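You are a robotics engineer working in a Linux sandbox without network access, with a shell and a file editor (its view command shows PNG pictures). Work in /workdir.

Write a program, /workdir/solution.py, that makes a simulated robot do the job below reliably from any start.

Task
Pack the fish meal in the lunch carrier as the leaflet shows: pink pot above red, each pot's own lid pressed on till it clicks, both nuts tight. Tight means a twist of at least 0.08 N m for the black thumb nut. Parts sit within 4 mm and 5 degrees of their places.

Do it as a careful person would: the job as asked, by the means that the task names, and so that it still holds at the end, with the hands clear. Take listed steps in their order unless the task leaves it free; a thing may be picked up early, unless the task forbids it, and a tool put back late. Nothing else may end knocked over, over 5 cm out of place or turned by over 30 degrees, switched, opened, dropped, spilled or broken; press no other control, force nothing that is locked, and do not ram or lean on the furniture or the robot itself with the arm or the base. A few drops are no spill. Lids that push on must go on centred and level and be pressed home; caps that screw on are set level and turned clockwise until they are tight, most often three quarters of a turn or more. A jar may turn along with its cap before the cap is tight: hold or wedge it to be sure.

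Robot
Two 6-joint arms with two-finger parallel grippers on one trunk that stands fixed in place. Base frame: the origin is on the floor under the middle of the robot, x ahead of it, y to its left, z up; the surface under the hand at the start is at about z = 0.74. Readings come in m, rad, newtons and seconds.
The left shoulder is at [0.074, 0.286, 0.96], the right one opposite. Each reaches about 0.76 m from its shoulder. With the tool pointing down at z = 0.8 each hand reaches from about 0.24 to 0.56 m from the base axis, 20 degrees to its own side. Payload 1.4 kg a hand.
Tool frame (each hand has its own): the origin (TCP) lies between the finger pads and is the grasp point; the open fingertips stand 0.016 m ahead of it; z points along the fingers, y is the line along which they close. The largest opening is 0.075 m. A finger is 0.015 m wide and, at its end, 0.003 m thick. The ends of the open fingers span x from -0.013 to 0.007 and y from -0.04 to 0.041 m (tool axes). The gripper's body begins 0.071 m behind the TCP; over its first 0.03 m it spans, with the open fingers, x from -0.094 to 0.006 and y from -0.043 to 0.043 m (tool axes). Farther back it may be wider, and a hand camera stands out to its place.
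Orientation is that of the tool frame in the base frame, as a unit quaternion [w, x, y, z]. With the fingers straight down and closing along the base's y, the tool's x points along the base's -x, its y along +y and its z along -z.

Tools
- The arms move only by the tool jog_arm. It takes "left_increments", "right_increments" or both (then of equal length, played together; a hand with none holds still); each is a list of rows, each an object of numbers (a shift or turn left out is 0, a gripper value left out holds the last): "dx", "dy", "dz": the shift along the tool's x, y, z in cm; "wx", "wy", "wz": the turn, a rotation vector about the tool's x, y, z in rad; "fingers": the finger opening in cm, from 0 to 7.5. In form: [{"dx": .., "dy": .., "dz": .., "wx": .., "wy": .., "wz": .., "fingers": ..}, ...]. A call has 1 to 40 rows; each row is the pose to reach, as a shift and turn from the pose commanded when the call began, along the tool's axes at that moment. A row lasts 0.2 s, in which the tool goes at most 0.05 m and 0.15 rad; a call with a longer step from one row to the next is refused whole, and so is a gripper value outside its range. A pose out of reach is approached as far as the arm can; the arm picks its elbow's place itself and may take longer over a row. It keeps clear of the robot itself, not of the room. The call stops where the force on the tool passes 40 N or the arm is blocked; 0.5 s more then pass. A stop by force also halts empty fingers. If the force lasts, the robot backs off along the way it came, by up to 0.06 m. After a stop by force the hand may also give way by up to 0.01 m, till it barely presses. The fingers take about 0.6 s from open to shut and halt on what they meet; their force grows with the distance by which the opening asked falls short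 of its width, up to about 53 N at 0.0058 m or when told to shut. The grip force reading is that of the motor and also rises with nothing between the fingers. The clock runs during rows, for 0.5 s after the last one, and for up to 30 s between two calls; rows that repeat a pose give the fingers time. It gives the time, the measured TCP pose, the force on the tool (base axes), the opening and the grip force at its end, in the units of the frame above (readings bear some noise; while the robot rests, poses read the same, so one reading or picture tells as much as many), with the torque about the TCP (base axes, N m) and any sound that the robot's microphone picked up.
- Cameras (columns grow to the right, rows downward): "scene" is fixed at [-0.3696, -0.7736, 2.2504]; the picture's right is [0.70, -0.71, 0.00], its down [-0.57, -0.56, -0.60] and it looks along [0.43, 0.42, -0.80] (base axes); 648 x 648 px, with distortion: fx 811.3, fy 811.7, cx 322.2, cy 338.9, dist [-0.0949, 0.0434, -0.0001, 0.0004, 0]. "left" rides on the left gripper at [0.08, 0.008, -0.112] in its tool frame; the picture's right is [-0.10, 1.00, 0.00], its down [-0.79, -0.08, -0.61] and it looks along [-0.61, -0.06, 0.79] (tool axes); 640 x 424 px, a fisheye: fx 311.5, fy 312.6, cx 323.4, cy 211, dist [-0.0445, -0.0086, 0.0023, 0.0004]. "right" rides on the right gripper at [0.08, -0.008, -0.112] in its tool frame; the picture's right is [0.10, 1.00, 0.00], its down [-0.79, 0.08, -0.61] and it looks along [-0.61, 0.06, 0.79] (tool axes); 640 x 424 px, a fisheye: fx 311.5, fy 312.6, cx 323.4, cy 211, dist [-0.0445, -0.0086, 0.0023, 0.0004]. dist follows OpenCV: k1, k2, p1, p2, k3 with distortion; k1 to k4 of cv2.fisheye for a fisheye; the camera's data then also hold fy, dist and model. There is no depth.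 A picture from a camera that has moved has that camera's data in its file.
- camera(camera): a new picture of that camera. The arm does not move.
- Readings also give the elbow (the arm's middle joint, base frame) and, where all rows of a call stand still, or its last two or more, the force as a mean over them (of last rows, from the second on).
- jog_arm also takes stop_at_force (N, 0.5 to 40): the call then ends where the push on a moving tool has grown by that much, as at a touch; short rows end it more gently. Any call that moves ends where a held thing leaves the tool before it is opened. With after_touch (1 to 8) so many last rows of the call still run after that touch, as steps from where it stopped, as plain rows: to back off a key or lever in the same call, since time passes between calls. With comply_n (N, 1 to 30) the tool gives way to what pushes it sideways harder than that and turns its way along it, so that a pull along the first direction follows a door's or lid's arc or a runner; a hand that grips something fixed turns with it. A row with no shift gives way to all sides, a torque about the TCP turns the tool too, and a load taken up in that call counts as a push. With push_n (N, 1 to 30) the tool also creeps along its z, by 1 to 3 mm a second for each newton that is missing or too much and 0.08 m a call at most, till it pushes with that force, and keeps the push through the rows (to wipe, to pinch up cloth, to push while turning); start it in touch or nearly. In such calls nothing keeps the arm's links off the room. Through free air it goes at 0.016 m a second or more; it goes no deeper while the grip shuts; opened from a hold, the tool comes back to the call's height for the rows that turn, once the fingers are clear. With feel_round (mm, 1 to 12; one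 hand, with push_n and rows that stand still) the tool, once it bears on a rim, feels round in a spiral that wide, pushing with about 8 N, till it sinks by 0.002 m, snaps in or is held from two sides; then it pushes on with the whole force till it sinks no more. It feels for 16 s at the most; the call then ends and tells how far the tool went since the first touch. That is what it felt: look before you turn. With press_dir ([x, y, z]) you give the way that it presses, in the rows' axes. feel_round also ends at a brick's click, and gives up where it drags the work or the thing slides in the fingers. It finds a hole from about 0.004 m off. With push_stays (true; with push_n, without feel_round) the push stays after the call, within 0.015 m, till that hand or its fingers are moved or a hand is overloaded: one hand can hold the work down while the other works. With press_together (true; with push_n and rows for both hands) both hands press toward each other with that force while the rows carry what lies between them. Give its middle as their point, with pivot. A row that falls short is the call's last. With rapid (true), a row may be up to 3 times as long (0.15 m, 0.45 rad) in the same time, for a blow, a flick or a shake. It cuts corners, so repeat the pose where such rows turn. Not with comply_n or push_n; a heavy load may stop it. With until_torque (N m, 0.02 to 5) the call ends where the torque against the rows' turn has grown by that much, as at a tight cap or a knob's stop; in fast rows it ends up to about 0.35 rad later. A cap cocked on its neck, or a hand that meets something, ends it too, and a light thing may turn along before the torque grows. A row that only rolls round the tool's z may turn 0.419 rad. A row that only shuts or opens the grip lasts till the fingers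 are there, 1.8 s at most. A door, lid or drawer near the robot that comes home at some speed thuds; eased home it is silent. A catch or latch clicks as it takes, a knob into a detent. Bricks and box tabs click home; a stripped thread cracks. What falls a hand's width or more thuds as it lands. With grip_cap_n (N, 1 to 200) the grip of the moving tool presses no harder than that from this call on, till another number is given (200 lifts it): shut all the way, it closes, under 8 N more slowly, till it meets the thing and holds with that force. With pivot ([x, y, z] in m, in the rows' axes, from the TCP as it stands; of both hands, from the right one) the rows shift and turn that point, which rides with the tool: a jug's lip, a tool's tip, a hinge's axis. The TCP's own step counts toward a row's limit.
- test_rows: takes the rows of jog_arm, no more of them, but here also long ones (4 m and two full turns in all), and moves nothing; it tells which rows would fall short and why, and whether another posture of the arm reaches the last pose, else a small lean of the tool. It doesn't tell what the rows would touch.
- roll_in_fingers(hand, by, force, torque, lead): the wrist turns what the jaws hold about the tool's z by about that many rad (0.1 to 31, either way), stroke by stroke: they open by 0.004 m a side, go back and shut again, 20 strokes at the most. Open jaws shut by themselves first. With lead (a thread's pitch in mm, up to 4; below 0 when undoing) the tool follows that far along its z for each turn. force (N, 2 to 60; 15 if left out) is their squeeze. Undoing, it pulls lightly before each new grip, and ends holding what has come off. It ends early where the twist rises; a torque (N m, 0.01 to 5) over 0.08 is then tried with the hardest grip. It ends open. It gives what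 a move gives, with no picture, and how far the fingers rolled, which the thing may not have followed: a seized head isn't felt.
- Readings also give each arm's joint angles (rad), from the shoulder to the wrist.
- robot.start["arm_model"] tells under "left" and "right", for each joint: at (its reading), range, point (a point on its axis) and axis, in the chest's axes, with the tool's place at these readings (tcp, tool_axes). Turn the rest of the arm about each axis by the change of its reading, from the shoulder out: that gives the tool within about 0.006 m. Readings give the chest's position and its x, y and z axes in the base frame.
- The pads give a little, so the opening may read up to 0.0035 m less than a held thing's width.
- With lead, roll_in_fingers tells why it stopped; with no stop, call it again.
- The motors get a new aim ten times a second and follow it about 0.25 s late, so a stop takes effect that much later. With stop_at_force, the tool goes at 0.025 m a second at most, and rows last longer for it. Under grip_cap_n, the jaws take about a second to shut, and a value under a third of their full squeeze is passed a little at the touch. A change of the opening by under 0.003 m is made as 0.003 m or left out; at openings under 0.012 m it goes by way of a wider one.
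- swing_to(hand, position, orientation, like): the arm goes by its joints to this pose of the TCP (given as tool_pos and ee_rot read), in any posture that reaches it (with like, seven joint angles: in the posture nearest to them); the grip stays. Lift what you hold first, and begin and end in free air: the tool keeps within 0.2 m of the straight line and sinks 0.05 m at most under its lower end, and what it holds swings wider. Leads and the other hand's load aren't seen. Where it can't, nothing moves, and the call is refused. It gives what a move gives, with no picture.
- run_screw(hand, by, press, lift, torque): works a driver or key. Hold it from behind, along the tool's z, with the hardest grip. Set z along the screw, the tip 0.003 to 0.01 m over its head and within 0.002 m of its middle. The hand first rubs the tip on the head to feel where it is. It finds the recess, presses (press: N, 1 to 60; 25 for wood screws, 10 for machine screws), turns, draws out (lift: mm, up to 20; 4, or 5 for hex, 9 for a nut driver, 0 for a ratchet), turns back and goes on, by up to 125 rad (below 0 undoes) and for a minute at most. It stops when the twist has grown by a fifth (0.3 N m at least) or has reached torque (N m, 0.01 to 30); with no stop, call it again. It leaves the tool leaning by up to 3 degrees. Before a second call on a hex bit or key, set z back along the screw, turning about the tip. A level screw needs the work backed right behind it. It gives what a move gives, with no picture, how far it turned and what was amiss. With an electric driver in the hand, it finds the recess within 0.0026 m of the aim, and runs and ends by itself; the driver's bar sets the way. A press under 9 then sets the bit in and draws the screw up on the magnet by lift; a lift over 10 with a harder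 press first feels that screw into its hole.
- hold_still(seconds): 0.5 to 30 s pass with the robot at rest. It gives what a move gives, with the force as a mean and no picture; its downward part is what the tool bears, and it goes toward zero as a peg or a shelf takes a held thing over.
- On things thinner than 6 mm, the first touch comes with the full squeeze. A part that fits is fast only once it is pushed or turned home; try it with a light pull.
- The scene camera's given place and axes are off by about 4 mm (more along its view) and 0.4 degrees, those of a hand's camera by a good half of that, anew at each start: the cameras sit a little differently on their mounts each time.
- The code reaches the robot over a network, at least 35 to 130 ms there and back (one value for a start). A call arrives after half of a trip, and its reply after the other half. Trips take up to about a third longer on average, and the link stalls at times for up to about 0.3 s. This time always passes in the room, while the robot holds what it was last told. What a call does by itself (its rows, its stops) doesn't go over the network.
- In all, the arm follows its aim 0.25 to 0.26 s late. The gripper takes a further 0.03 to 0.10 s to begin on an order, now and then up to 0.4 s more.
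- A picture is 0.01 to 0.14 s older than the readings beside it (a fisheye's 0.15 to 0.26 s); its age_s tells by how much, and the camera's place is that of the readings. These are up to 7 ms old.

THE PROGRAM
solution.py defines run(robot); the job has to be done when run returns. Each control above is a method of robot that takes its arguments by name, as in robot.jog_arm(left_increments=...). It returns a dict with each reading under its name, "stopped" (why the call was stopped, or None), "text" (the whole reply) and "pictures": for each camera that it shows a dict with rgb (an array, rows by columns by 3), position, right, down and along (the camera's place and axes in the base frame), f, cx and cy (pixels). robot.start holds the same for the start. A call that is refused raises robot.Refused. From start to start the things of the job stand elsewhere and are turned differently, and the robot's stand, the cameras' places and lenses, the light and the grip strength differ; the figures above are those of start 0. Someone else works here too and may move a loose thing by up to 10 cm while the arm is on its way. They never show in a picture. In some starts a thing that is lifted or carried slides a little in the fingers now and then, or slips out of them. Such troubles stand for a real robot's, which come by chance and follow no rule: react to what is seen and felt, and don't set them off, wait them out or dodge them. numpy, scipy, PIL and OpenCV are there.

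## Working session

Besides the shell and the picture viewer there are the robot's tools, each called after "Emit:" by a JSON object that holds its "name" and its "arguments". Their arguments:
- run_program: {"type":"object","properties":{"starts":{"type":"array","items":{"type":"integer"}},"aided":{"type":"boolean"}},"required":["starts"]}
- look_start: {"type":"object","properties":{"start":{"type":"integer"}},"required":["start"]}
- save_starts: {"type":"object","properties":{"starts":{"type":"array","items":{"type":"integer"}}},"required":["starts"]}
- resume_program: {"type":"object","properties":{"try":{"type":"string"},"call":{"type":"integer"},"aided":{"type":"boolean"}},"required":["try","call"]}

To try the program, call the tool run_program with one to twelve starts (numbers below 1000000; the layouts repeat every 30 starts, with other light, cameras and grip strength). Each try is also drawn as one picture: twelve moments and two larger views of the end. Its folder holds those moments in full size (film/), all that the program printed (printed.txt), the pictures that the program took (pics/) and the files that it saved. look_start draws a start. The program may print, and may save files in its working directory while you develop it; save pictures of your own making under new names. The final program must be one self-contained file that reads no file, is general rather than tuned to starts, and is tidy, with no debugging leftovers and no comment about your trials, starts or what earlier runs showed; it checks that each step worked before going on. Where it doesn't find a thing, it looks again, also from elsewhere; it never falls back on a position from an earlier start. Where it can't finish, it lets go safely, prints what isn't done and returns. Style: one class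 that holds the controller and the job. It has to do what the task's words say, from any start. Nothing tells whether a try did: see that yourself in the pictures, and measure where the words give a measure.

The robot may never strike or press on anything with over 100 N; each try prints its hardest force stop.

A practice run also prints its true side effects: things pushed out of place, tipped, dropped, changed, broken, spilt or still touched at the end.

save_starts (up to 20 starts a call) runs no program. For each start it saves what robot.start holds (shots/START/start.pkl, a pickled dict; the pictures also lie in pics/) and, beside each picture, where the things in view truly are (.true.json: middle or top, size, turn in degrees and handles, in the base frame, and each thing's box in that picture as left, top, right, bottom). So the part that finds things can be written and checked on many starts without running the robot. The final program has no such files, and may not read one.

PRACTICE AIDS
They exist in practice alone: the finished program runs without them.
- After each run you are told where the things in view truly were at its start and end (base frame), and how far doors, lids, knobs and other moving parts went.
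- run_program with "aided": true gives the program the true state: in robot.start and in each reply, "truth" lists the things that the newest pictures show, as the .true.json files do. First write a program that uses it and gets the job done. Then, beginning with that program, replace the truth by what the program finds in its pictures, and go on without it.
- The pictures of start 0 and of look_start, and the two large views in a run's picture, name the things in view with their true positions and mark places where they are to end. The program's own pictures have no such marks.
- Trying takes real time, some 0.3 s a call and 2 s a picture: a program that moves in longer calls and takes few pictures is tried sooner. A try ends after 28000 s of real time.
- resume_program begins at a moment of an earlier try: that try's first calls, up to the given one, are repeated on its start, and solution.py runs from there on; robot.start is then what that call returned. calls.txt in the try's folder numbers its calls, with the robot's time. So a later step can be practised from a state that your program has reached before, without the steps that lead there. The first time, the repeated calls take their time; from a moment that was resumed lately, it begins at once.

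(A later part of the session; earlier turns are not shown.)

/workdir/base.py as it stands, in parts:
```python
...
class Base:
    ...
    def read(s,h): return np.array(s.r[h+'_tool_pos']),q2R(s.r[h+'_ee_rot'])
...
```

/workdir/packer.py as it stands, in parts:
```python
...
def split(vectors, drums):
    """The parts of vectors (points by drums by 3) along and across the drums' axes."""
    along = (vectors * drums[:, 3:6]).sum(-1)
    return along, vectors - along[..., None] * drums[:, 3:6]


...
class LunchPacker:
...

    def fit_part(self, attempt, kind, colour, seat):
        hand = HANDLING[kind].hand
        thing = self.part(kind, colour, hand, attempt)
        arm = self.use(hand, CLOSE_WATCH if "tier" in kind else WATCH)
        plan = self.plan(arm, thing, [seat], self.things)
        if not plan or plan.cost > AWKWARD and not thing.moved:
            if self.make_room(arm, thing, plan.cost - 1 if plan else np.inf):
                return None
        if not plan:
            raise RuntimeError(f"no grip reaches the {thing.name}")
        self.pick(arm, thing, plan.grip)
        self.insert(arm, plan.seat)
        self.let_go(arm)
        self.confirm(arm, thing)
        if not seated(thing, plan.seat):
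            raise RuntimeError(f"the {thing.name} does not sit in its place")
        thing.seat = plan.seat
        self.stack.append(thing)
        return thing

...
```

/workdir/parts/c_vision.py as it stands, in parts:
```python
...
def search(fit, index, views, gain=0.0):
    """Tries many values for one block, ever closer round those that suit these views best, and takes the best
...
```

Emit:
{"name": "run_program", "arguments": {"starts": [0,1,2,3,9,12], "aided": true}}

```text
start 0: the program ran to its end; ended at 2363 s after 1940 calls; force stops 0; side effects: none; picture: runs/021_start0/film.png
truly, at the start (base frame, m): carrier frame middle [0.461, 0.009, 0.833], turned -172.0 degrees; rice tier middle [0.511, 0.416, 0.769], turned -47.0 degrees; cup tier middle [0.507, 0.274, 0.769], turned -47.0 degrees; cup tier middle [0.351, 0.421, 0.769], turned -47.0 degrees; red dip pot middle [0.55, -0.298, 0.76], turned -89.0 degrees; yellow dip pot middle [0.547, -0.165, 0.76], turned -89.0 degrees; pink dip pot middle [0.494, -0.377, 0.76], turned -122.0 degrees; green dip pot middle [0.504, -0.233, 0.76], turned -89.0 degrees; round carrier cover middle [0.347, 0.279, 0.754], turned -92.0 degrees; carrier handle middle [0.319, -0.231, 0.765], turned -89.0 degrees; red dip lid middle [0.409, -0.235, 0.749], turned -89.0 degrees; yellow dip lid middle [0.412, -0.368, 0.749], turned -89.0 degrees; pink dip lid middle [0.452, -0.167, 0.749], turned -89.0 degrees; green dip lid middle [0.455, -0.3, 0.749], turned -89.0 degrees; black thumb nut middle [0.335, -0.375, 0.751], turned 131.0 degrees; black thumb nut middle [0.368, -0.295, 0.751], turned -72.0 degrees
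truly, at the end (base frame, m): carrier frame middle [0.334, 0.018, 0.833], turned 128.0 degrees; rice tier middle [0.334, 0.019, 0.773], turned -52.0 degrees; cup tier middle [0.335, 0.018, 0.865], turned -52.0 degrees; cup tier middle [0.334, 0.018, 0.819], turned -52.0 degrees; round carrier cover middle [0.336, 0.018, 0.896], turned -135.0 degrees; carrier handle middle [0.335, 0.018, 0.928], turned -52.0 degrees; black thumb nut middle [0.379, -0.039, 0.919], turned 60.0 degrees; black thumb nut middle [0.29, 0.074, 0.919], turned 15.0 degrees; right lunch tray middle [0.435, -0.268, 0.745], turned -89.0 degrees; left lunch tray middle [0.429, 0.347, 0.745], turned -92.0 degrees; lunch carrier leaflet middle [0.729, 0.015, 0.873], turned -89.0 degrees
[656 709s] Trying again: the green pot is not where it was
[1522 1748s] Trying again: the black nut is not where it was
[1556 1800s] Trying again: the black nut is not where it was
[1940 2363s] Trying again: stopped in row 3 (left hand): the held thing left the tool; the commanded pose is now the measured one
[1940 2363s] HALT
[1940 2363s] real 4459 cpu 198 mem 299

start 1: the program ran to its end; ended at 1799 s after 1962 calls; force stops 0; side effects: none; picture: runs/021_start1/film.png
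truly, at the start (base frame, m): carrier frame middle [0.542, 0.012, 0.833], turned -177.0 degrees; rice tier middle [0.557, 0.437, 0.769], turned -43.0 degrees; cup tier middle [0.562, 0.295, 0.769], turned -43.0 degrees; cup tier middle [0.397, 0.432, 0.769], turned -43.0 degrees; red dip pot middle [0.607, -0.303, 0.76], turned -90.0 degrees; yellow dip pot middle [0.607, -0.17, 0.76], turned -90.0 degrees; pink dip pot middle [0.562, -0.37, 0.76], turned -90.0 degrees; green dip pot middle [0.562, -0.237, 0.76], turned -90.0 degrees; round carrier cover middle [0.402, 0.29, 0.754], turned -88.0 degrees; carrier handle middle [0.377, -0.23, 0.765], turned -90.0 degrees; red dip lid middle [0.467, -0.237, 0.749], turned -90.0 degrees; yellow dip lid middle [0.467, -0.37, 0.749], turned -90.0 degrees; pink dip lid middle [0.512, -0.17, 0.749], turned -90.0 degrees; green dip lid middle [0.512, -0.303, 0.749], turned -90.0 degrees; black thumb nut middle [0.307, -0.286, 0.747], turned 16.0 degrees; black thumb nut middle [0.333, -0.396, 0.752], turned -68.0 degrees
truly, at the end (base frame, m): carrier frame middle [0.345, 0.008, 0.833], turned 132.0 degrees; rice tier middle [0.346, 0.008, 0.773], turned -48.0 degrees; cup tier middle [0.346, 0.007, 0.865], turned -48.0 degrees; cup tier middle [0.346, 0.008, 0.819], turned -48.0 degrees; round carrier cover middle [0.346, 0.007, 0.896], turned -137.0 degrees; carrier handle middle [0.346, 0.007, 0.928], turned -48.0 degrees; black thumb nut middle [0.307, -0.286, 0.747], turned 16.0 degrees; black thumb nut middle [0.333, -0.396, 0.752], turned -68.0 degrees; left lunch tray middle [0.479, 0.364, 0.745], turned -88.0 degrees; right lunch tray middle [0.492, -0.27, 0.745], turned -90.0 degrees
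[416 420s] Trying again: the rice tier does not go in
[524 517s] Trying again: the rice tier does not sit in its place
[852 771s] Trying again: the rice tier does not go in
[1962 1799s] Trying again: the handle does not sit in its place
[1962 1799s] HALT
[1962 1799s] real 3399 cpu 169 mem 300

start 2: the program ran to its end; ended at 658 s after 732 calls; force stops 0; side effects: none; picture: runs/021_start2/film.png
truly, at the start (base frame, m): carrier frame middle [0.548, -0.025, 0.833], turned 88.0 degrees; rice tier middle [0.558, 0.376, 0.769], turned -46.0 degrees; cup tier middle [0.555, 0.234, 0.769], turned -46.0 degrees; cup tier middle [0.398, 0.379, 0.769], turned -46.0 degrees; red dip pot middle [0.607, -0.303, 0.76], turned -90.0 degrees; yellow dip pot middle [0.76, -0.256, 0.756], turned -172.0 degrees; pink dip pot middle [0.562, -0.369, 0.76], turned -90.0 degrees; green dip pot middle [0.609, -0.238, 0.76], turned -5.0 degrees; round carrier cover middle [0.395, 0.237, 0.754], turned -91.0 degrees; carrier handle middle [0.377, -0.23, 0.765], turned -90.0 degrees; red dip lid middle [0.467, -0.236, 0.749], turned -90.0 degrees; yellow dip lid middle [0.48, -0.383, 0.749], turned -134.0 degrees; pink dip lid middle [0.512, -0.17, 0.749], turned -90.0 degrees; green dip lid middle [0.512, -0.303, 0.749], turned -90.0 degrees; black thumb nut middle [0.633, -0.399, 0.751], turned 118.0 degrees; black thumb nut middle [0.539, -0.224, 0.751], turned 174.0 degrees
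truly, at the end (base frame, m): carrier frame middle [0.332, -0.002, 0.833], turned 132.0 degrees; rice tier middle [0.332, -0.002, 0.773], turned -48.0 degrees; cup tier middle [0.555, 0.234, 0.769], turned -46.0 degrees; cup tier middle [0.333, -0.002, 0.819], turned -48.0 degrees; red dip pot middle [0.607, -0.303, 0.76], turned -90.0 degrees; yellow dip pot middle [0.76, -0.256, 0.756], turned -172.0 degrees; pink dip pot middle [0.562, -0.369, 0.76], turned -90.0 degrees; green dip pot middle [0.625, -0.17, 0.76], turned 0.0 degrees; round carrier cover middle [0.395, 0.237, 0.754], turned -91.0 degrees; carrier handle middle [0.377, -0.23, 0.765], turned -90.0 degrees; red dip lid middle [0.467, -0.236, 0.749], turned -90.0 degrees; yellow dip lid middle [0.48, -0.383, 0.749], turned -134.0 degrees; pink dip lid middle [0.512, -0.17, 0.749], turned -90.0 degrees; green dip lid middle [0.512, -0.303, 0.749], turned -90.0 degrees; black thumb nut middle [0.633, -0.399, 0.751], turned 118.0 degrees; black thumb nut middle [0.539, -0.224, 0.751], turned 174.0 degrees
[511 477s] Trying again: the cup tier does not sit in its place
[607 552s] Trying again: the cup tier does not sit in its place
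[724 650s] Trying again: the green pot is not where it was
[732 658s] Trying again: the green pot is not where it was
[732 658s] HALT
[732 658s] real 1144 cpu 76 mem 301

start 3: the program ran to its end; ended at 1390 s after 1291 calls; force stops 0; side effects: none; picture: runs/021_start3/film.png
truly, at the start (base frame, m): carrier frame middle [0.575, 0.02, 0.833], turned -96.0 degrees; rice tier middle [0.557, 0.372, 0.769], turned -42.0 degrees; cup tier middle [0.564, 0.23, 0.769], turned -42.0 degrees; cup tier middle [0.397, 0.364, 0.769], turned -42.0 degrees; red dip pot middle [0.6, -0.37, 0.76], turned -88.0 degrees; yellow dip pot middle [0.596, -0.237, 0.76], turned -88.0 degrees; pink dip pot middle [0.592, -0.445, 0.76], turned -114.0 degrees; green dip pot middle [0.553, -0.305, 0.76], turned -88.0 degrees; round carrier cover middle [0.405, 0.222, 0.754], turned -87.0 degrees; carrier handle middle [0.368, -0.304, 0.765], turned -88.0 degrees; red dip lid middle [0.423, -0.296, 0.749], turned 2.0 degrees; yellow dip lid middle [0.462, -0.44, 0.749], turned -88.0 degrees; pink dip lid middle [0.501, -0.24, 0.749], turned -88.0 degrees; green dip lid middle [0.505, -0.373, 0.749], turned -88.0 degrees; black thumb nut middle [0.404, -0.443, 0.751], turned -88.0 degrees; black thumb nut middle [0.352, -0.444, 0.751], turned -88.0 degrees
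truly, at the end (base frame, m): carrier frame middle [0.352, 0.002, 0.833], turned -45.0 degrees; rice tier middle [0.353, 0.003, 0.773], turned -45.0 degrees; cup tier middle [0.353, 0.003, 0.865], turned -45.0 degrees; cup tier middle [0.353, 0.002, 0.819], turned -45.0 degrees; round carrier cover middle [0.353, 0.003, 0.896], turned -122.0 degrees; carrier handle middle [0.353, 0.003, 0.928], turned -45.0 degrees; black thumb nut middle [0.404, -0.443, 0.751], turned -88.0 degrees; black thumb nut middle [0.302, 0.053, 0.925], turned 38.0 degrees; right lunch tray middle [0.484, -0.34, 0.745], turned -88.0 degrees; left lunch tray middle [0.481, 0.297, 0.745], turned -87.0 degrees
[1200 1256s] Trying again: the black nut does not sit in its place
[1218 1279s] Trying again: the black nut is not where it was
[1255 1335s] Trying again: the black nut is not where it was
[1291 1390s] Trying again: the black nut is not where it was
[1291 1390s] HALT
[1291 1390s] real 2432 cpu 162 mem 303

start 9: the program ran to its end; ended at 1240 s after 1347 calls; force stops 0; side effects: none; picture: runs/021_start9/film.png
truly, at the start (base frame, m): carrier frame middle [0.482, 0.088, 0.833], turned 94.0 degrees; rice tier middle [0.463, 0.453, 0.769], turned -44.0 degrees; cup tier middle [0.467, 0.311, 0.769], turned -44.0 degrees; cup tier middle [0.304, 0.449, 0.769], turned -44.0 degrees; red dip pot middle [0.53, -0.249, 0.76], turned -162.0 degrees; yellow dip pot middle [0.507, -0.07, 0.76], turned -90.0 degrees; pink dip pot middle [0.462, -0.27, 0.76], turned -90.0 degrees; green dip pot middle [0.462, -0.137, 0.76], turned -90.0 degrees; round carrier cover middle [0.307, 0.307, 0.754], turned -89.0 degrees; carrier handle middle [0.277, -0.13, 0.765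], turned -90.0 degrees; red dip lid middle [0.367, -0.137, 0.749], turned -90.0 degrees; yellow dip lid middle [0.299, -0.272, 0.749], turned 88.0 degrees; pink dip lid middle [0.412, -0.07, 0.749], turned -90.0 degrees; green dip lid middle [0.412, -0.203, 0.749], turned -90.0 degrees; black thumb nut middle [0.209, -0.152, 0.747], turned 110.0 degrees; black thumb nut middle [0.543, -0.144, 0.751], turned 105.0 degrees
truly, at the end (base frame, m): carrier frame middle [0.328, 0.062, 0.833], turned 127.0 degrees; rice tier middle [0.328, 0.063, 0.773], turned -53.0 degrees; cup tier middle [0.33, 0.061, 0.866], turned -53.0 degrees; cup tier middle [0.327, 0.063, 0.819], turned -53.0 degrees; pink dip pot middle [0.307, 0.043, 0.861], turned -55.0 degrees; green dip pot middle [0.352, 0.078, 0.862], turned -81.0 degrees; round carrier cover middle [0.307, 0.307, 0.754], turned -89.0 degrees; carrier handle middle [0.277, -0.13, 0.765], turned -90.0 degrees; pink dip lid middle [0.306, 0.044, 0.876], turned -128.0 degrees; green dip lid middle [0.412, -0.203, 0.749], turned -90.0 degrees; black thumb nut middle [0.209, -0.152, 0.747], turned 110.0 degrees; black thumb nut middle [0.543, -0.144, 0.751], turned 105.0 degrees; left lunch tray middle [0.385, 0.38, 0.745], turned -89.0 degrees; right lunch tray middle [0.392, -0.17, 0.745], turned -90.0 degrees; lunch carrier leaflet middle [0.67, 0.13, 0.873], turned -90.0 degrees
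[814 771s] Trying again: the cup tier does not sit in its place
[885 831s] Trying again: the cup tier does not sit in its place
[1168 1087s] Trying again: the pink lid does not sit in its place
[1347 1240s] Trying again: the pink lid does not sit in its place
[1347 1240s] HALT
[1347 1240s] real 2414 cpu 169 mem 299

start 12: the program ran to its end; ended at 1142 s after 1182 calls; force stops 0; side effects: none; picture: runs/021_start12/film.png
truly, at the start (base frame, m): carrier frame middle [0.463, -0.008, 0.833], turned 177.0 degrees; rice tier middle [0.472, 0.404, 0.769], turned -49.0 degrees; cup tier middle [0.462, 0.263, 0.769], turned -49.0 degrees; cup tier middle [0.313, 0.416, 0.769], turned -49.0 degrees; red dip pot middle [0.507, -0.303, 0.76], turned -90.0 degrees; yellow dip pot middle [0.606, -0.275, 0.756], turned -162.0 degrees; pink dip pot middle [0.462, -0.37, 0.76], turned -90.0 degrees; green dip pot middle [0.462, -0.237, 0.76], turned -90.0 degrees; round carrier cover middle [0.303, 0.274, 0.754], turned -94.0 degrees; carrier handle middle [0.277, -0.23, 0.765], turned -90.0 degrees; red dip lid middle [0.367, -0.237, 0.749], turned -90.0 degrees; yellow dip lid middle [0.367, -0.37, 0.749], turned -90.0 degrees; pink dip lid middle [0.412, -0.17, 0.749], turned -90.0 degrees; green dip lid middle [0.412, -0.303, 0.749], turned -90.0 degrees; black thumb nut middle [0.196, -0.247, 0.747], turned -157.0 degrees; black thumb nut middle [0.257, -0.37, 0.751], turned -90.0 degrees
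truly, at the end (base frame, m): carrier frame middle [0.348, 0.013, 0.833], turned 134.0 degrees; rice tier middle [0.348, 0.014, 0.773], turned -46.0 degrees; cup tier middle [0.348, 0.013, 0.865], turned -46.0 degrees; cup tier middle [0.348, 0.014, 0.819], turned -46.0 degrees; round carrier cover middle [0.348, 0.013, 0.896], turned -100.0 degrees; carrier handle middle [0.347, 0.012, 0.928], turned -46.0 degrees; black thumb nut middle [0.196, -0.247, 0.747], turned -157.0 degrees; black thumb nut middle [0.257, -0.37, 0.751], turned -90.0 degrees; right lunch tray middle [0.392, -0.27, 0.745], turned -90.0 degrees; left lunch tray middle [0.387, 0.339, 0.745], turned -94.0 degrees
[629 615s] Trying again: the green pot is not where it was
[1089 1037s] Trying again: the black nut is not where it was
[1139 1091s] Trying again: the black nut is not where it was
[1182 1142s] Trying again: the black nut is not where it was
[1182 1142s] HALT
[1182 1142s] real 2129 cpu 141 mem 301
```

```bash
cd /workdir; for d in runs/021_*; do echo $d; grep -E "STEP|Trying|While|Stopped|Not done|packed|CRASH|real" $d/live.txt | sed -E 's/STEP //; s/fit_part //; s/ real [0-9]+$//' | tr '\n' ' '; echo; done
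```

```text
runs/021_start0
[0 0s] 1 explore  [42 79s] 2 stand_frame  [91 162s] 3 rice tier [201 259s] 4 cup tier [283 334s] 5 pot yellow [347 398s] 6 pot red [417 466s] 7 lid red [479 526s] 8 press_lid red lid [498 546s] 9 lid yellow [555 603s] 10 press_lid yellow lid [576 625s] 11 cup tier [650 696s] 12 pot green [656 709s] Trying again: the green pot is not where it was [748 815s] 13 pot pink [804 874s] 14 lid pink [867 935s] 15 press_lid pink lid [888 957s] 16 lid green [952 1021s] 17 press_lid green lid [969 1040s] 18 cover [1026 1095s] 19 handle [1174 1226s] 20 nut black [1243 1295s] 21 tighten_nut black nut [1506 1729s] 22 nut black [1522 1748s] Trying again: the black nut is not where it was [1556 1800s] Trying again: the black nut is not where it was [1698 1954s] 23 tighten_nut black nut [1940 2363s] Trying again: stopped in row 3 (left hand): the held thing left the tool; the commanded pose is now the measured one [1940 2363s] real 4459 cpu 198 mem 299 
runs/021_start1
[0 0s] 1 explore  [42 78s] 2 stand_frame  [91 159s] 3 rice tier [416 420s] Trying again: the rice tier does not go in [524 517s] Trying again: the rice tier does not sit in its place [852 771s] Trying again: the rice tier does not go in [963 859s] 4 cup tier [1167 1026s] 5 pot yellow [1237 1094s] 6 pot red [1339 1194s] 7 lid red [1395 1246s] 8 press_lid red lid [1415 1266s] 9 lid yellow [1479 1327s] 10 press_lid yellow lid [1499 1347s] 11 cup tier [1574 1418s] 12 pot green [1643 1486s] 13 pot pink [1703 1546s] 14 lid pink [1759 1599s] 15 press_lid pink lid [1775 1616s] 16 lid green [1827 1667s] 17 press_lid green lid [1844 1685s] 18 cover [1899 1738s] 19 handle [1962 1799s] Trying again: the handle does not sit in its place [1962 1799s] real 3399 cpu 169 mem 300 
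runs/021_start12
[0 0s] 1 explore  [42 74s] 2 stand_frame  [90 151s] 3 rice tier [194 231s] 4 cup tier [271 293s] 5 pot yellow [351 361s] 6 pot red [414 418s] 7 lid red [468 464s] 8 press_lid red lid [485 480s] 9 lid yellow [539 529s] 10 press_lid yellow lid [556 545s] 11 cup tier [623 602s] 12 pot green [629 615s] Trying again: the green pot is not where it was [717 706s] 13 pot pink [785 764s] 14 lid pink [849 818s] 15 press_lid pink lid [866 835s] 16 lid green [929 890s] 17 press_lid green lid [946 907s] 18 cover [1005 960s] 19 handle [1072 1019s] 20 nut black [1089 1037s] Trying again: the black nut is not where it was [1139 1091s] Trying again: the black nut is not where it was [1182 1142s] Trying again: the black nut is not where it was [1182 1142s] real 2129 cpu 141 mem 301 
runs/021_start2
[0 0s] 1 explore  [42 76s] 2 stand_frame  [90 153s] 3 rice tier [415 397s] 4 cup tier [511 477s] Trying again: the cup tier does not sit in its place [607 552s] Trying again: the cup tier does not sit in its place [713 634s] 5 pot yellow [724 650s] Trying again: the green pot is not where it was [732 658s] Trying again: the green pot is not where it was [732 658s] real 1144 cpu 76 mem 301 
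runs/021_start3
[0 0s] 1 explore  [42 80s] 2 stand_frame  [95 164s] 3 rice tier [194 254s] 4 cup tier [279 331s] 5 pot yellow [356 407s] 6 pot red [428 482s] 7 lid red [486 539s] 8 press_lid red lid [503 557s] 9 lid yellow [559 615s] 10 press_lid yellow lid [577 634s] 11 cup tier [645 700s] 12 pot green [714 771s] 13 pot pink [815 873s] 14 lid pink [869 928s] 15 press_lid pink lid [885 946s] 16 lid green [956 1017s] 17 press_lid green lid [973 1036s] 18 cover [1034 1096s] 19 handle [1124 1182s] 20 nut black [1200 1256s] Trying again: the black nut does not sit in its place [1218 1279s] Trying again: the black nut is not where it was [1255 1335s] Trying again: the black nut is not where it was [1291 1390s] Trying again: the black nut is not where it was [1291 1390s] real 2432 cpu 162 mem 303 
runs/021_start9
[0 0s] 1 explore  [42 77s] 2 stand_frame  [91 155s] 3 rice tier [346 352s] 4 cup tier [444 434s] 5 pot yellow [509 495s] 6 pot red [576 558s] 7 lid red [631 606s] 8 press_lid red lid [650 625s] 9 lid yellow [722 688s] 10 press_lid yellow lid [739 704s] 11 cup tier [814 771s] Trying again: the cup tier does not sit in its place [885 831s] Trying again: the cup tier does not sit in its place [966 898s] 12 pot green [1038 967s] 13 pot pink [1103 1029s] 14 lid pink [1168 1087s] Trying again: the pink lid does not sit in its place [1347 1240s] Trying again: the pink lid does not sit in its place [1347 1240s] real 2414 cpu 169 mem 299 
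```

View /workdir/runs/021_start0/film.png

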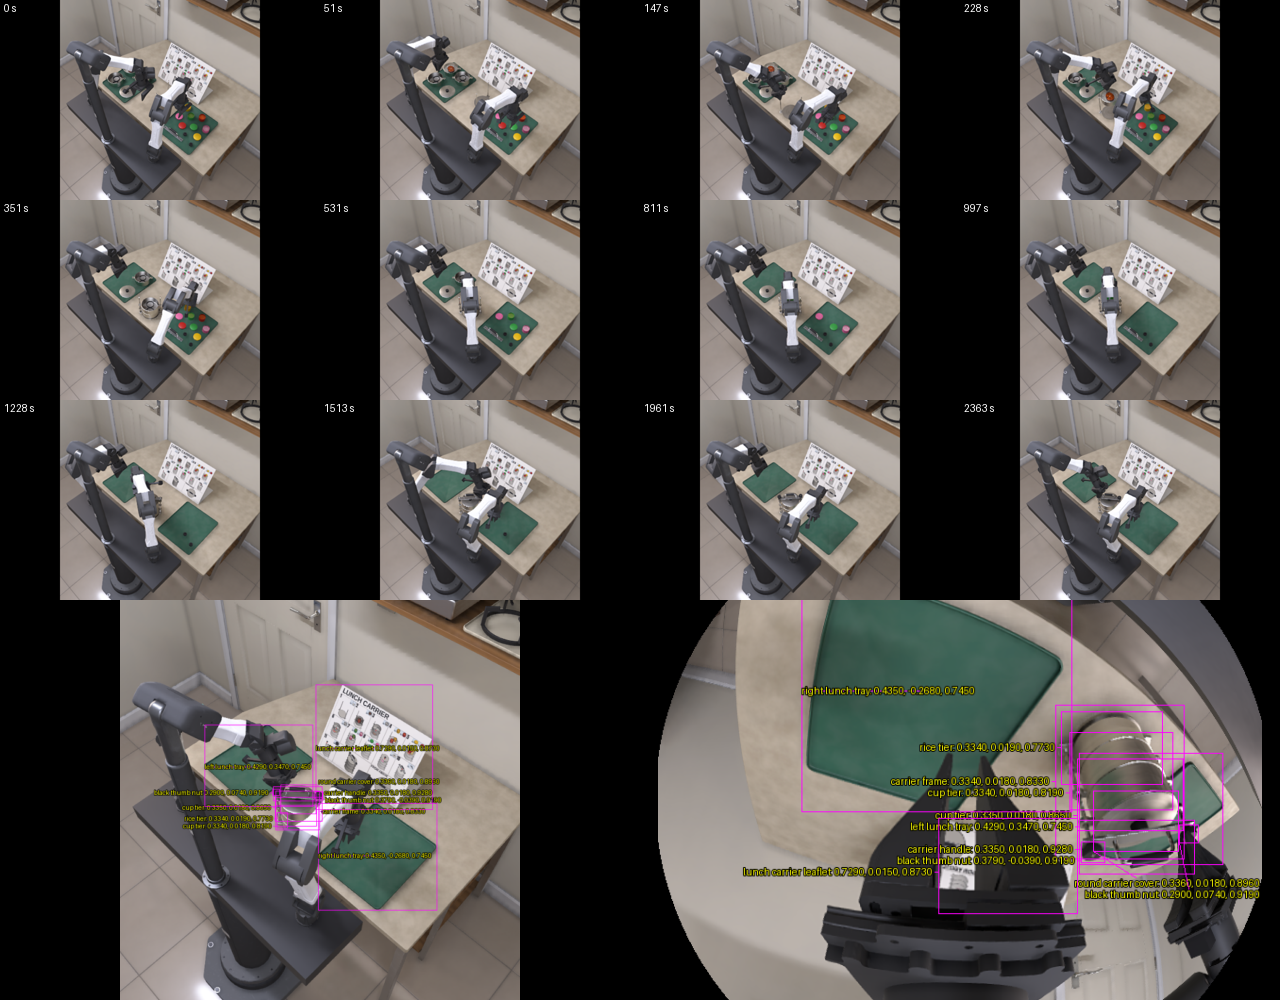

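```bash
cd /workdir; cat > lv.sh <<'E'
# lv.sh run from to : compact live log
awk -v a=$2 -v b=$3 '{n=substr($1,2)+0} n>=a&&n<=b' runs/$1/live.txt | sed -E 's/ \([0-9]+s\)$//; s/ trim .*//; s/ [0-9]+s\]/]/; s/ +/ /g; s/\[ /[/g' | grep -E "${4:-.}"
E
sh lv.sh 021_start1 91 330 "look|plan|False|\*"
```

```text
[94] plan rice tier left [554. 432.] cost 0.2 pitch 22 hd -24 -> -27
[97] look l #23 rice tier sup 0.43 moved [1.8 1.3 1.6] -0.0 z 745.3 tilt 0.1 || T [-1.6 -3.5 1.3] tilt 0
[100] look l #24 rice tier sup 0.40 moved [-0.4 0.5 0.2] -0.0 z 745.5 tilt 0.4 || T [-2.1 -3. 1.5] tilt 0
[109] look l #25 rice tier sup 0.40 moved [-0.6 0.1 0.1] 0.1 z 745.6 tilt 0.4 || T [-2.6 -3. 1.6] tilt 0
[112] look l #26 - sup 0.37 | held 0.37 [1.3 1.4 0.3] [0.2 -0. 1.4] tilt 0.8
[115] look l #27 frame sup 0.48 moved [0.3 1. 2.7] 0.3 z 744.9 tilt 0.5 | held 0.39 [0.5 0.5 2.6] [-1.7 0.3 -2.9] tilt 0.9 miss [0. -0.5 186.3] side 4.6 || T [-6.7 -6. 5.4] tilt 0 rel [1.2 0.9 -1.2] htilt 1
[123] look l #29 frame sup 0.47 moved [-0.5 1.3 0.4] -0.5 z 745.3 tilt 0.3 | held 0.41 [0.1 0.2 -0.1] [-0.1 -0. 0.2] tilt 0.3 miss [-1.2 0.9 153.2] side 1.7 || T [-6.6 -5.3 5.8] tilt 0 rel [1.4 1. -1.3] htilt 0
[129] look l #31 frame sup 0.48 moved [-0. -0.4 0.3] 0.1 z 745.6 tilt 0.4 | held 0.40 [0.1 0.1 -0.1] [-0. 0.1 -0. ] tilt 0.2 miss [0.2 1.3 150.2] side 1.5 || T [-6.6 -6.2 6.1] tilt 0 rel [0.7 0.9 -2.3] htilt 0
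[136] look l #33 frame sup 0.49 moved [0.2 -1.3 -1.2] 0.2 z 744.4 tilt 0.4 | held 0.41 [0.2 0. -0.1] [0. 0.1 0.1] tilt 0.4 miss [0.3 -0.7 146.7] side 1.0 || T [-6.7 -6.5 4.9] tilt 0 rel [0.7 0.9 -0.8] htilt 0
[144] look l #35 frame sup 0.49 moved [-1.6 1.3 3.2] -0.4 z 747.6 tilt 0.7 | held 0.43 [-0.1 -0. 0.1] [0. -0. -0.] tilt 0.2 miss [0.1 0.8 143.7] side 1.4 || T [-7.6 -6.3 8.1] tilt 0 rel [1.1 1.4 -3.8] htilt 0
[148] look l #37 frame sup 0.47 moved [-0. -0.3 -0.6] 0.2 z 747.0 tilt 0.5 | held 0.41 [-0.2 0. 0. ] [-0.1 -0.2 0. ] tilt 0.1 miss [0.8 -0.8 147.9] side 1.1 || T [-7.8 -6. 7.5] tilt 0 rel [1.5 0.3 -2.6] htilt 0
[156] look l #39 frame sup 0.47 moved [1.4 0.2 -0.2] 0.1 z 746.8 tilt 0.5 | held 0.41 [-0. -0. 0.1] [-0. -0. -0.] tilt 0.3 miss [-1.5 -0.8 147.9] side 1.9 || T [-6.4 -5.6 7.3] tilt 0 rel [1.3 1.6 -2.6] htilt 0
[183] look l #41 frame sup 0.33 moved [-1.1 1. 1.3] -0.5 z 748.1 tilt 1.5 | held 0.36 [-0.2 -0.4 -0.1] [0.5 -0.1 -0.1] tilt 0.4 miss [2.8 -5.9 -4. ] side 6.6 || T [-8.4 -2.5 8.6] tilt 0 rel [1.8 -3.3 -4.5] htilt 0
[202] look l #43 frame sup 0.48 moved [0.7 -0.6 -1.9] -0.2 z 746.2 tilt 0.4 | held 0.39 [-0.1 0.4 0.2] [-0.4 -0.1 0.1] tilt 0.8 miss [-3. 5.9 157. ] side 6.4 || T [-6.4 -5. 6.6] tilt 0 rel [0. -0.8 -1.5] htilt 1
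[211] look l #45 frame sup 0.47 moved [-0. 0.2 0.1] -0.0 z 746.3 tilt 0.3 | held 0.41 [-0.1 -0. -0.1] [0. -0.1 -0. ] tilt 0.1 miss [-0.4 -0.2 155.8] side 0.5 || T [-6.3 -5. 6.8] tilt 0 rel [-0.1 0.2 -2.7] htilt 0
[216] look l #47 frame sup 0.48 moved [0.5 -0. -0.2] 0.1 z 746.0 tilt 0.3 | held 0.41 [0.2 0.1 0. ] [-0.1 0.1 0.1] tilt 0.0 miss [-0.7 1. 150.6] side 1.2 || T [-5.6 -5.5 6.5] tilt 0 rel [-0.2 0.8 -1.9] htilt 0
[220] look l #49 frame sup 0.48 moved [-1.1 -0. 0.2] -0.3 z 746.2 tilt 0.5 | held 0.41 [0. 0.1 -0. ] [-0.1 0. 0. ] tilt 0.1 miss [0.5 0. 147.7] side 0.7 || T [-6.4 -5.5 6.7] tilt 0 rel [0.4 1. -2.8] htilt 0
[247] look l #51 frame sup 0.32 moved [0.9 1.6 2.5] -0.6 z 748.7 tilt 1.4 | held 0.35 [0. -0.3 -0.3] [0.5 0. -0.1] tilt 0.7 miss [2.8 -6.8 -4.3] side 7.3 || T [-7.8 -1.7 9.2] tilt 0 rel [1.4 -3.4 -4.9] htilt 0
[266] look l #53 frame sup 0.49 moved [0.3 -0.3 -2.6] -0.2 z 746.1 tilt 0.4 | held 0.42 [-0.1 0.2 0.3] [-0.4 -0. 0.1] tilt 0.7 miss [-3.2 7.9 153.3] side 8.3 || T [-5.5 -5.4 6.6] tilt 0 rel [0.4 1.4 -2.2] htilt 1
[273] look l #55 frame sup 0.47 moved [-2. -1.7 -0.7] -0.2 z 745.4 tilt 0.5 | held 0.40 [-0.2 -0. -0. ] [-0. -0.2 -0.1] tilt 0.3 miss [1.9 0.4 155.1] side 2.2 || T [-7.4 -6.4 5.9] tilt 0 rel [0.5 1. -1.4] htilt 0
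[279] look l #57 frame sup 0.48 moved [0.9 -0.4 -0.4] 0.1 z 745.0 tilt 0.5 | held 0.41 [0.1 0. 0. ] [-0. 0.1 0. ] tilt 0.2 miss [-0.8 -0.4 150.5] side 0.8 || T [-6.7 -6.5 5.5] tilt 0 rel [0.7 0.4 -1. ] htilt 1
[283] look l #59 frame sup 0.47 moved [-0.2 0.4 -0.5] -0.2 z 744.5 tilt 0.4 | held 0.42 [-0. -0. 0.1] [-0. -0. 0.] tilt 0.2 miss [-0.6 0.8 148. ] side 1.1 || T [-6.8 -7. 5. ] tilt 0 rel [0.1 1.8 -0.5] htilt 1
[290] look l #61 frame sup 0.49 moved [-0.6 0.9 3.1] 0.4 z 747.6 tilt 0.8 | held 0.41 [0.3 0.1 -0.2] [0. 0.2 -0. ] tilt 0.3 miss [-0.8 -2.7 142.6] side 3.4 || T [-7.1 -5.1 8.1] tilt 0 rel [1.2 0.1 -3.9] htilt 0
[298] look l #63 frame sup 0.47 moved [2.2 0.5 -1.6] 0.2 z 746.0 tilt 0.5 | held 0.40 [0.6 0.1 0.7] [-0.8 0.3 -1.9] tilt 0.2 miss [-0.9 -0.8 147.7] side 3.4 || T [-5.5 -4.7 6.5] tilt 0 rel [0.4 1. -1.8] htilt 0
[307] look l #65 frame sup 0.49 moved [-1.4 -1.7 -0.7] -0.5 z 745.3 tilt 0.3 | held 0.39 [-0.3 -0.1 0.1] [-0.1 -0.3 0. ] tilt 0.7 miss [2.2 1.9 148.4] side 3.3 || T [-6.9 -6.8 5.8] tilt 0 rel [0.2 1.4 -2.1] htilt 0
```

```bash
cd /workdir; cat > t32.py <<'E'
"""the looks that decide 'seated'"""
import re,sys,glob
for d in sorted(glob.glob('runs/%s*'%sys.argv[1])):
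    L=open(d+'/live.txt').read().split('\n'); print(d)
    for i,l in enumerate(L):
        m=re.search(r'miss \[(.*?)\] side (\S+)',l)
        if m and 'steer' in L[i-1] and float(m.group(1).split()[2])<9 and re.search(sys.argv[2],l):
            st=re.search(r'(True|False) \[(.*?)\]',L[i-1]); nx=next(x for x in L[i+1:] if 'look' in x or not x)
            g=re.search(r'#(\d+) (.*) sup (\S+).* z (\S+) tilt (\S+) \| held (\S+).* tilt (\S+) miss',l); t=re.search(r'tilt (\d+) rel (\[.*\]) htilt (\d+)',l)
            print('  #%s %s sup %s z %s tilt %s held %s tilt %s'%g.groups(),'miss',m.group(1).split(),m.group(2),'lag',st.group(2).split()[2],t and 'T tilt %s/%s rel %s'%(t.group(1),t.group(3),t.group(2)),'OK' if 'miss' not in nx else 'RETRY')
E
python3 t32.py 021 "frame|tier sup" | sed "s/'//g; s/  */ /g"
```

```text
runs/021_start0
 #41 frame sup 0.33 z 750.0 tilt 0.8 held 0.31 tilt 0.4 miss [0.8, -2., -6.6] 2.0 lag 8.1 T tilt 0/0 rel [-0.3 -0.6 -7.1] OK
 #59 frame sup 0.36 z 742.8 tilt 0.5 held 0.40 tilt 0.2 miss [-1., -1.3, 0.8] 2.0 lag 8. T tilt 0/1 rel [-0.5 -0.4 -0.7] OK
 #75 cup tier sup 0.38 z 797.6 tilt 1.1 held 0.36 tilt 0.5 miss [0.4, 1.4, 0.] 1.4 lag 8.7 T tilt 0/1 rel [-0.1 -0. 0. ] OK
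 #91 cup tier sup 0.39 z 797.3 tilt 0.9 held 0.32 tilt 0.3 miss [0.7, -0.6, 0.] 0.9 lag 7.9 T tilt 0/1 rel [-0.4 0.2 0.1] OK
 #145 frame sup 0.36 z 742.2 tilt 0.3 held 0.38 tilt 1.4 miss [0.3, -1.4, 1.7] 1.1 lag 9. T tilt 0/1 rel [-0.4 0.6 0.1] OK
 #170 cup tier sup 0.34 z 843.3 tilt 1.1 held 0.33 tilt 0.4 miss [0.5, 0.6, 0.6] 0.8 lag 8.6 T tilt 0/1 rel [ 0.3 -1.1 0.5] OK
 #186 cup tier sup 0.35 z 843.4 tilt 0.9 held 0.34 tilt 0.2 miss [-0.8, 0.5, 0.1] 0.9 lag 7.8 T tilt 0/1 rel [ 0.1 -0.5 -0. ] OK
 #242 cup tier sup 0.32 z 845.4 tilt 0.1 held 0.57 tilt 0.6 miss [1.7, -0.7, -4.3] 1.8 lag 7.7 T tilt 0/0 rel [ 0.6 -1.7 -3.8] OK
 #264 frame sup 0.32 z 743.8 tilt 1.8 held 0.26 tilt 0.1 miss [-0.2, 1.2, 4.8] 1.8 lag 11.4 T tilt 0/0 rel [-1.2 -0.8 0.7] RETRY
 #280 frame sup 0.32 z 743.4 tilt 1.8 held 0.27 tilt 0.3 miss [-0.2, 1.7, 1.2] 2.0 lag 9.9 T tilt 0/0 rel [-1.1 -0.9 1.1] OK
 #298 frame sup 0.34 z 739.3 tilt 1.3 held 0.28 tilt 0.2 miss [0.7, 0.2, -0.9] 0.7 lag 7.7 T tilt 0/0 rel [ 0.2 1. -0.3] OK
 #370 frame sup 0.33 z 740.1 tilt 1.5 held 0.39 tilt 1.0 miss [-1.8, -1.7, 3.] 2.5 lag 8.4 T tilt 0/0 rel [ 1.1 -0.1 4.2] RETRY
 #380 frame sup 0.33 z 740.4 tilt 1.7 held 0.44 tilt 0.2 miss [-2.5, 1.2, 0.] 2.8 lag 8.7 T tilt 0/0 rel [0.8 2.1 1.7] OK
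runs/021_start1
 #41 frame sup 0.33 z 748.1 tilt 1.5 held 0.36 tilt 0.4 miss [2.8, -5.9, -4.] 6.6 lag 6.2 T tilt 0/0 rel [ 1.8 -3.3 -4.5] RETRY
 #51 frame sup 0.32 z 748.7 tilt 1.4 held 0.35 tilt 0.7 miss [2.8, -6.8, -4.3] 7.3 lag 6.7 T tilt 0/0 rel [ 1.4 -3.4 -4.9] RETRY
 #67 frame sup 0.31 z 748.0 tilt 0.8 held 0.37 tilt 0.4 miss [1.9, -5.2, -3.7] 5.4 lag 7.4 T tilt 0/0 rel [ 1.2 -2.9 -4.2] RETRY
 #77 frame sup 0.32 z 747.6 tilt 1.6 held 0.35 tilt 0.5 miss [-0.3, -5.9, -3.4] 5.6 lag 6.3 T tilt 0/0 rel [ 0.3 -2.7 -4. ] RETRY
 #99 frame sup 0.32 z 751.6 tilt 0.3 held 0.33 tilt 0.2 miss [0.4, 0.4, -6.9] 1.1 lag 8.3 T tilt 0/0 rel [-0.5 -0.3 -7.4] OK
 #124 frame sup 0.28 z 747.3 tilt 1.3 held 0.39 tilt 0.4 miss [0.9, -6.4, -3.3] 6.4 lag 7.1 T tilt 0/0 rel [ 1. -3.1 -3.8] RETRY
 #134 frame sup 0.29 z 747.2 tilt 1.5 held 0.38 tilt 0.4 miss [1.3, -6.8, -3.] 6.9 lag 6.5 T tilt 0/0 rel [ 1. -3.3 -3.5] RETRY
 #148 frame sup 0.31 z 747.2 tilt 1.7 held 0.38 tilt 0.4 miss [1.8, -6.7, -3.2] 7.1 lag 10.6 T tilt 0/0 rel [ 1. -2.6 -3.7] RETRY
 #158 frame sup 0.31 z 746.2 tilt 2.1 held 0.37 tilt 0.5 miss [1.5, -8.2, -2.5] 8.3 lag 10.7 T tilt 0/0 rel [ 1.2 -3.5 -3.1] RETRY
 #186 frame sup 0.32 z 750.3 tilt 0.4 held 0.36 tilt 0.2 miss [1.2, -0.1, -7.] 1.4 lag 10.2 T tilt 0/0 rel [ 0.1 0.7 -7.6] OK
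 #202 frame sup 0.35 z 744.0 tilt 0.8 held 0.43 tilt 0.2 miss [-0.3, -2.4, 3.3] 3.6 lag 9.8 T tilt 0/1 rel [ 0.1 -0.1 -0.2] RETRY
 #214 frame sup 0.34 z 744.3 tilt 0.6 held 0.43 tilt 0.4 miss [0.2, -2., 3.4] 2.4 lag 9.9 T tilt 0/1 rel [ 0.1 -0. -1.1] RETRY
 #228 frame sup 0.36 z 743.4 tilt 0.7 held 0.42 tilt 0.6 miss [-0.2, -1.2, 1.9] 1.2 lag 9.4 T tilt 1/1 rel [-1.4 0.3 0.4] OK
 #244 cup tier sup 0.39 z 796.4 tilt 0.7 held 0.30 tilt 0.4 miss [1.3, 0.2, 0.1] 1.3 lag 8. T tilt 0/0 rel [0.4 0.3 0.1] OK
 #268 cup tier sup 0.37 z 796.8 tilt 0.4 held 0.32 tilt 0.6 miss [0.4, -0.6, 0.2] 0.7 lag 8.2 T tilt 0/1 rel [-1.1 0.5 0.2] OK
 #326 frame sup 0.37 z 742.8 tilt 0.4 held 0.39 tilt 0.6 miss [0., -0.9, 0.8] 0.9 lag 8.5 T tilt 0/0 rel [-0.8 1. 0.3] OK
 #342 cup tier sup 0.35 z 842.7 tilt 0.8 held 0.31 tilt 0.4 miss [1.1, 0.7, 0.2] 1.3 lag 8.3 T tilt 0/0 rel [ 0.3 -0.4 0.2] OK
 #358 cup tier sup 0.34 z 842.3 tilt 0.5 held 0.38 tilt 0.2 miss [0.3, -0.9, 0.6] 0.9 lag 8.5 T tilt 0/1 rel [-0.3 0.4 0.6] OK
 #412 cup tier sup 0.33 z 845.5 tilt 0.3 held 0.54 tilt 0.4 miss [0.5, -0.7, -3.6] 0.9 lag 7.6 T tilt 0/0 rel [ 0.5 -0.5 -3.1] OK
 #428 frame sup 0.33 z 743.5 tilt 2.0 held 0.31 tilt 1.2 miss [0.5, 1.6, 1.] 1.7 lag 8.1 T tilt 0/1 rel [-0.7 -0.5 -0. ] OK
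runs/021_start12
 #41 frame sup 0.28 z 750.3 tilt 0.5 held 0.32 tilt 0.4 miss [1.9, -0.7, -7.5] 1.9 lag 8.1 T tilt 0/0 rel [-0.7 -0.9 -8. ] OK
 #57 frame sup 0.36 z 741.4 tilt 0.3 held 0.35 tilt 0.5 miss [-0.9, 1.3, 0.5] 1.9 lag 8.9 T tilt 0/0 rel [-0.4 1.3 -0. ] OK
 #77 cup tier sup 0.34 z 795.6 tilt 0.8 held 0.26 tilt 0.1 miss [1.2, 0.6, 0.3] 1.3 lag 8.2 T tilt 0/1 rel [-0.3 0.4 0.2] OK
 #93 cup tier sup 0.36 z 795.2 tilt 0.7 held 0.32 tilt 0.1 miss [0.2, -0.2, -0.] 0.3 lag 7.8 T tilt 0/0 rel [-0.5 0.2 0.1] OK
 #145 frame sup 0.33 z 743.0 tilt 0.8 held 0.38 tilt 1.0 miss [0.1, 0.5, 0.5] 1.3 lag 8.4 T tilt 0/2 rel [ 1.2 -0. -2. ] OK
 #170 cup tier sup 0.32 z 841.6 tilt 0.8 held 0.32 tilt 0.1 miss [0.6, 0.4, 0.7] 0.8 lag 8.8 T tilt 0/1 rel [ -1. 0.2 -45.4] OK
 #188 cup tier sup 0.35 z 841.5 tilt 0.5 held 0.34 tilt 0.0 miss [-0.2, 0.1, 0.2] 0.2 lag 8.7 T tilt 0/0 rel [ -0.9 0.5 -45.9] OK
 #242 cup tier sup 0.31 z 843.7 tilt 0.4 held 0.55 tilt 0.5 miss [0.7, -0.5, -3.6] 0.8 lag 7.8 T tilt 0/0 rel [ 0.8 -0.6 -3.1] OK
 #258 frame sup 0.29 z 741.4 tilt 1.1 held 0.25 tilt 0.2 miss [-0.8, 1.3, -0.6] 1.8 lag 7.8 T tilt 0/1 rel [ 0.6 -1. -1.6] OK
runs/021_start2
 #41 frame sup 0.34 z 745.3 tilt 1.3 held 0.38 tilt 0.4 miss [2., -6.3, -3.2] 6.5 lag 7.7 T tilt 0/0 rel [ 1.6 -3. -3.8] RETRY
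 #57 frame sup 0.29 z 746.0 tilt 0.6 held 0.37 tilt 0.4 miss [1.9, -4.3, -3.1] 4.6 lag 8.4 T tilt 0/0 rel [ 1.3 -2.4 -3.6] RETRY
 #67 frame sup 0.31 z 746.0 tilt 0.3 held 0.37 tilt 0.2 miss [0.9, -3.8, -3.3] 4.1 lag 7.8 T tilt 0/0 rel [ 0.7 -3.2 -3.8] RETRY
 #83 frame sup 0.33 z 749.8 tilt 0.1 held 0.34 tilt 0.2 miss [-0.6, 0.2, -7.1] 0.5 lag 6.2 T tilt 0/0 rel [-0.6 1.3 -7.6] OK
 #105 frame sup 0.37 z 741.4 tilt 0.2 held 0.43 tilt 0.1 miss [-0., -1.2, 0.4] 1.9 lag 8.6 T tilt 0/0 rel [-0.3 0.2 -0.1] OK
 #128 frame sup 0.38 z 743.0 tilt 1.0 held 0.34 tilt 0.0 miss [2.5, -1.1, -1.1] 2.9 lag 9.2 T tilt 0/0 rel [ 1. -0.3 -1.6] OK
 #153 frame sup 0.32 z 741.0 tilt 0.4 held 0.38 tilt 1.2 miss [0.5, 0.4, 1.8] 1.2 lag 9.8 T tilt 0/1 rel [-0.5 -0.4 0.3] OK
runs/021_start3
 #39 frame sup 0.35 z 752.5 tilt 0.6 held 0.34 tilt 0.4 miss [0.4, -0.8, -7.5] 1.1 lag 6.5 T tilt 0/0 rel [-0.4 -0.7 -8. ] OK
 #57 frame sup 0.33 z 746.1 tilt 0.9 held 0.42 tilt 0.1 miss [0.8, -2.2, 0.] 2.6 lag 6.8 T tilt 0/1 rel [-0.3 -0.8 -1.5] OK
 #75 cup tier sup 0.39 z 796.1 tilt 0.5 held 0.36 tilt 0.1 miss [1.2, 0.5, 0.] 1.3 lag 7.9 T tilt 0/0 rel [-0.4 0.4 -0.1] OK
 #91 cup tier sup 0.39 z 796.6 tilt 0.5 held 0.29 tilt 0.4 miss [-0.1, -0.7, -0.5] 0.7 lag 7.9 T tilt 0/0 rel [-0.7 0.3 -0.3] OK
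 #143 frame sup 0.35 z 744.4 tilt 0.4 held 0.40 tilt 0.4 miss [0.6, -0.4, -0.2] 0.7 lag 7.6 T tilt 0/0 rel [-1.1 0.5 -0.7] OK
 #161 cup tier sup 0.36 z 842.4 tilt 0.5 held 0.34 tilt 0.2 miss [1.2, 0.7, -0.1] 1.4 lag 8.4 T tilt 0/0 rel [ 0.5 0.7 -0.3] OK
 #183 cup tier sup 0.37 z 842.6 tilt 0.1 held 0.40 tilt 0.5 miss [-0.6, -0.3, -0.2] 0.7 lag 8.4 T tilt 0/0 rel [-0.1 0.7 -0.2] OK
 #237 cup tier sup 0.30 z 843.8 tilt 0.5 held 0.53 tilt 0.2 miss [0.8, -0.2, -0.4] 0.8 lag 7.7 T tilt 0/1 rel [ 0.7 0.1 -0.9] OK
 #259 frame sup 0.35 z 743.7 tilt 0.3 held 0.34 tilt 2.9 miss [0.1, -0.2, -0.1] 0.8 lag 9.9 T tilt 0/2 rel [-1.2 -0.9 -2.1] OK
 #281 frame sup 0.33 z 742.6 tilt 0.5 held 0.46 tilt 0.5 miss [-2.4, -1.3, -0.8] 2.7 lag 9. T tilt 0/0 rel [-0.9 -0.8 -0.5] OK
runs/021_start9
 #35 frame sup 0.32 z 750.0 tilt 1.6 held 0.30 tilt 0.8 miss [2.4, -4., -6.6] 4.3 lag 7.6 T tilt 0/0 rel [ 0.5 -1.2 -7.2] RETRY
 #51 frame sup 0.31 z 747.6 tilt 1.5 held 0.35 tilt 0.7 miss [3.9, -5.7, -3.9] 6.6 lag 6.3 T tilt 0/0 rel [ 2.1 -3.2 -4.4] RETRY
 #67 frame sup 0.33 z 749.7 tilt 0.4 held 0.38 tilt 0.5 miss [-0.2, -0.2, -7.1] 0.4 lag 8.5 T tilt 0/0 rel [-0.7 0.5 -7.6] OK
 #89 frame sup 0.36 z 742.4 tilt 0.3 held 0.38 tilt 0.5 miss [-0.8, 0.3, -0.2] 1.0 lag 8.7 T tilt 0/0 rel [-0.4 0.8 -0.7] OK
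 #105 cup tier sup 0.35 z 797.1 tilt 1.1 held 0.38 tilt 0.4 miss [0.3, 0.8, 0.5] 0.9 lag 8.7 T tilt 0/1 rel [-0.4 -0.2 0.4] OK
 #121 cup tier sup 0.36 z 797.8 tilt 1.2 held 0.30 tilt 0.6 miss [-0.7, 0.4, -0.1] 0.8 lag 8.3 T tilt 0/1 rel [-0.3 0.6 -0.1] OK
 #185 frame sup 0.34 z 742.3 tilt 0.8 held 0.37 tilt 0.7 miss [0.7, -0.9, -0.4] 1.5 lag 7.3 T tilt 0/0 rel [ 0. 0.5 -1. ] OK
 #204 frame sup 0.35 z 742.5 tilt 0.8 held 0.36 tilt 0.8 miss [1.1, 0.4, 1.8] 0.8 lag 9.2 T tilt 0/2 rel [-0.2 1.4 -0.7] OK
 #227 frame sup 0.35 z 742.7 tilt 0.7 held 0.35 tilt 0.3 miss [-0.1, -0.9, 1.1] 0.9 lag 8.3 T tilt 0/1 rel [-0.8 1.3 -0.4] OK
 #243 cup tier sup 0.34 z 843.9 tilt 1.1 held 0.44 tilt 0.5 miss [0.7, 1.2, 0.3] 1.4 lag 8.8 T tilt 0/1 rel [-0. -0.9 0.3] OK
 #259 cup tier sup 0.35 z 843.8 tilt 1.1 held 0.44 tilt 0.6 miss [0.7, 0.4, -0.] 0.8 lag 8.3 T tilt 0/1 rel [ 0.1 -0.4 -0.1] OK
```

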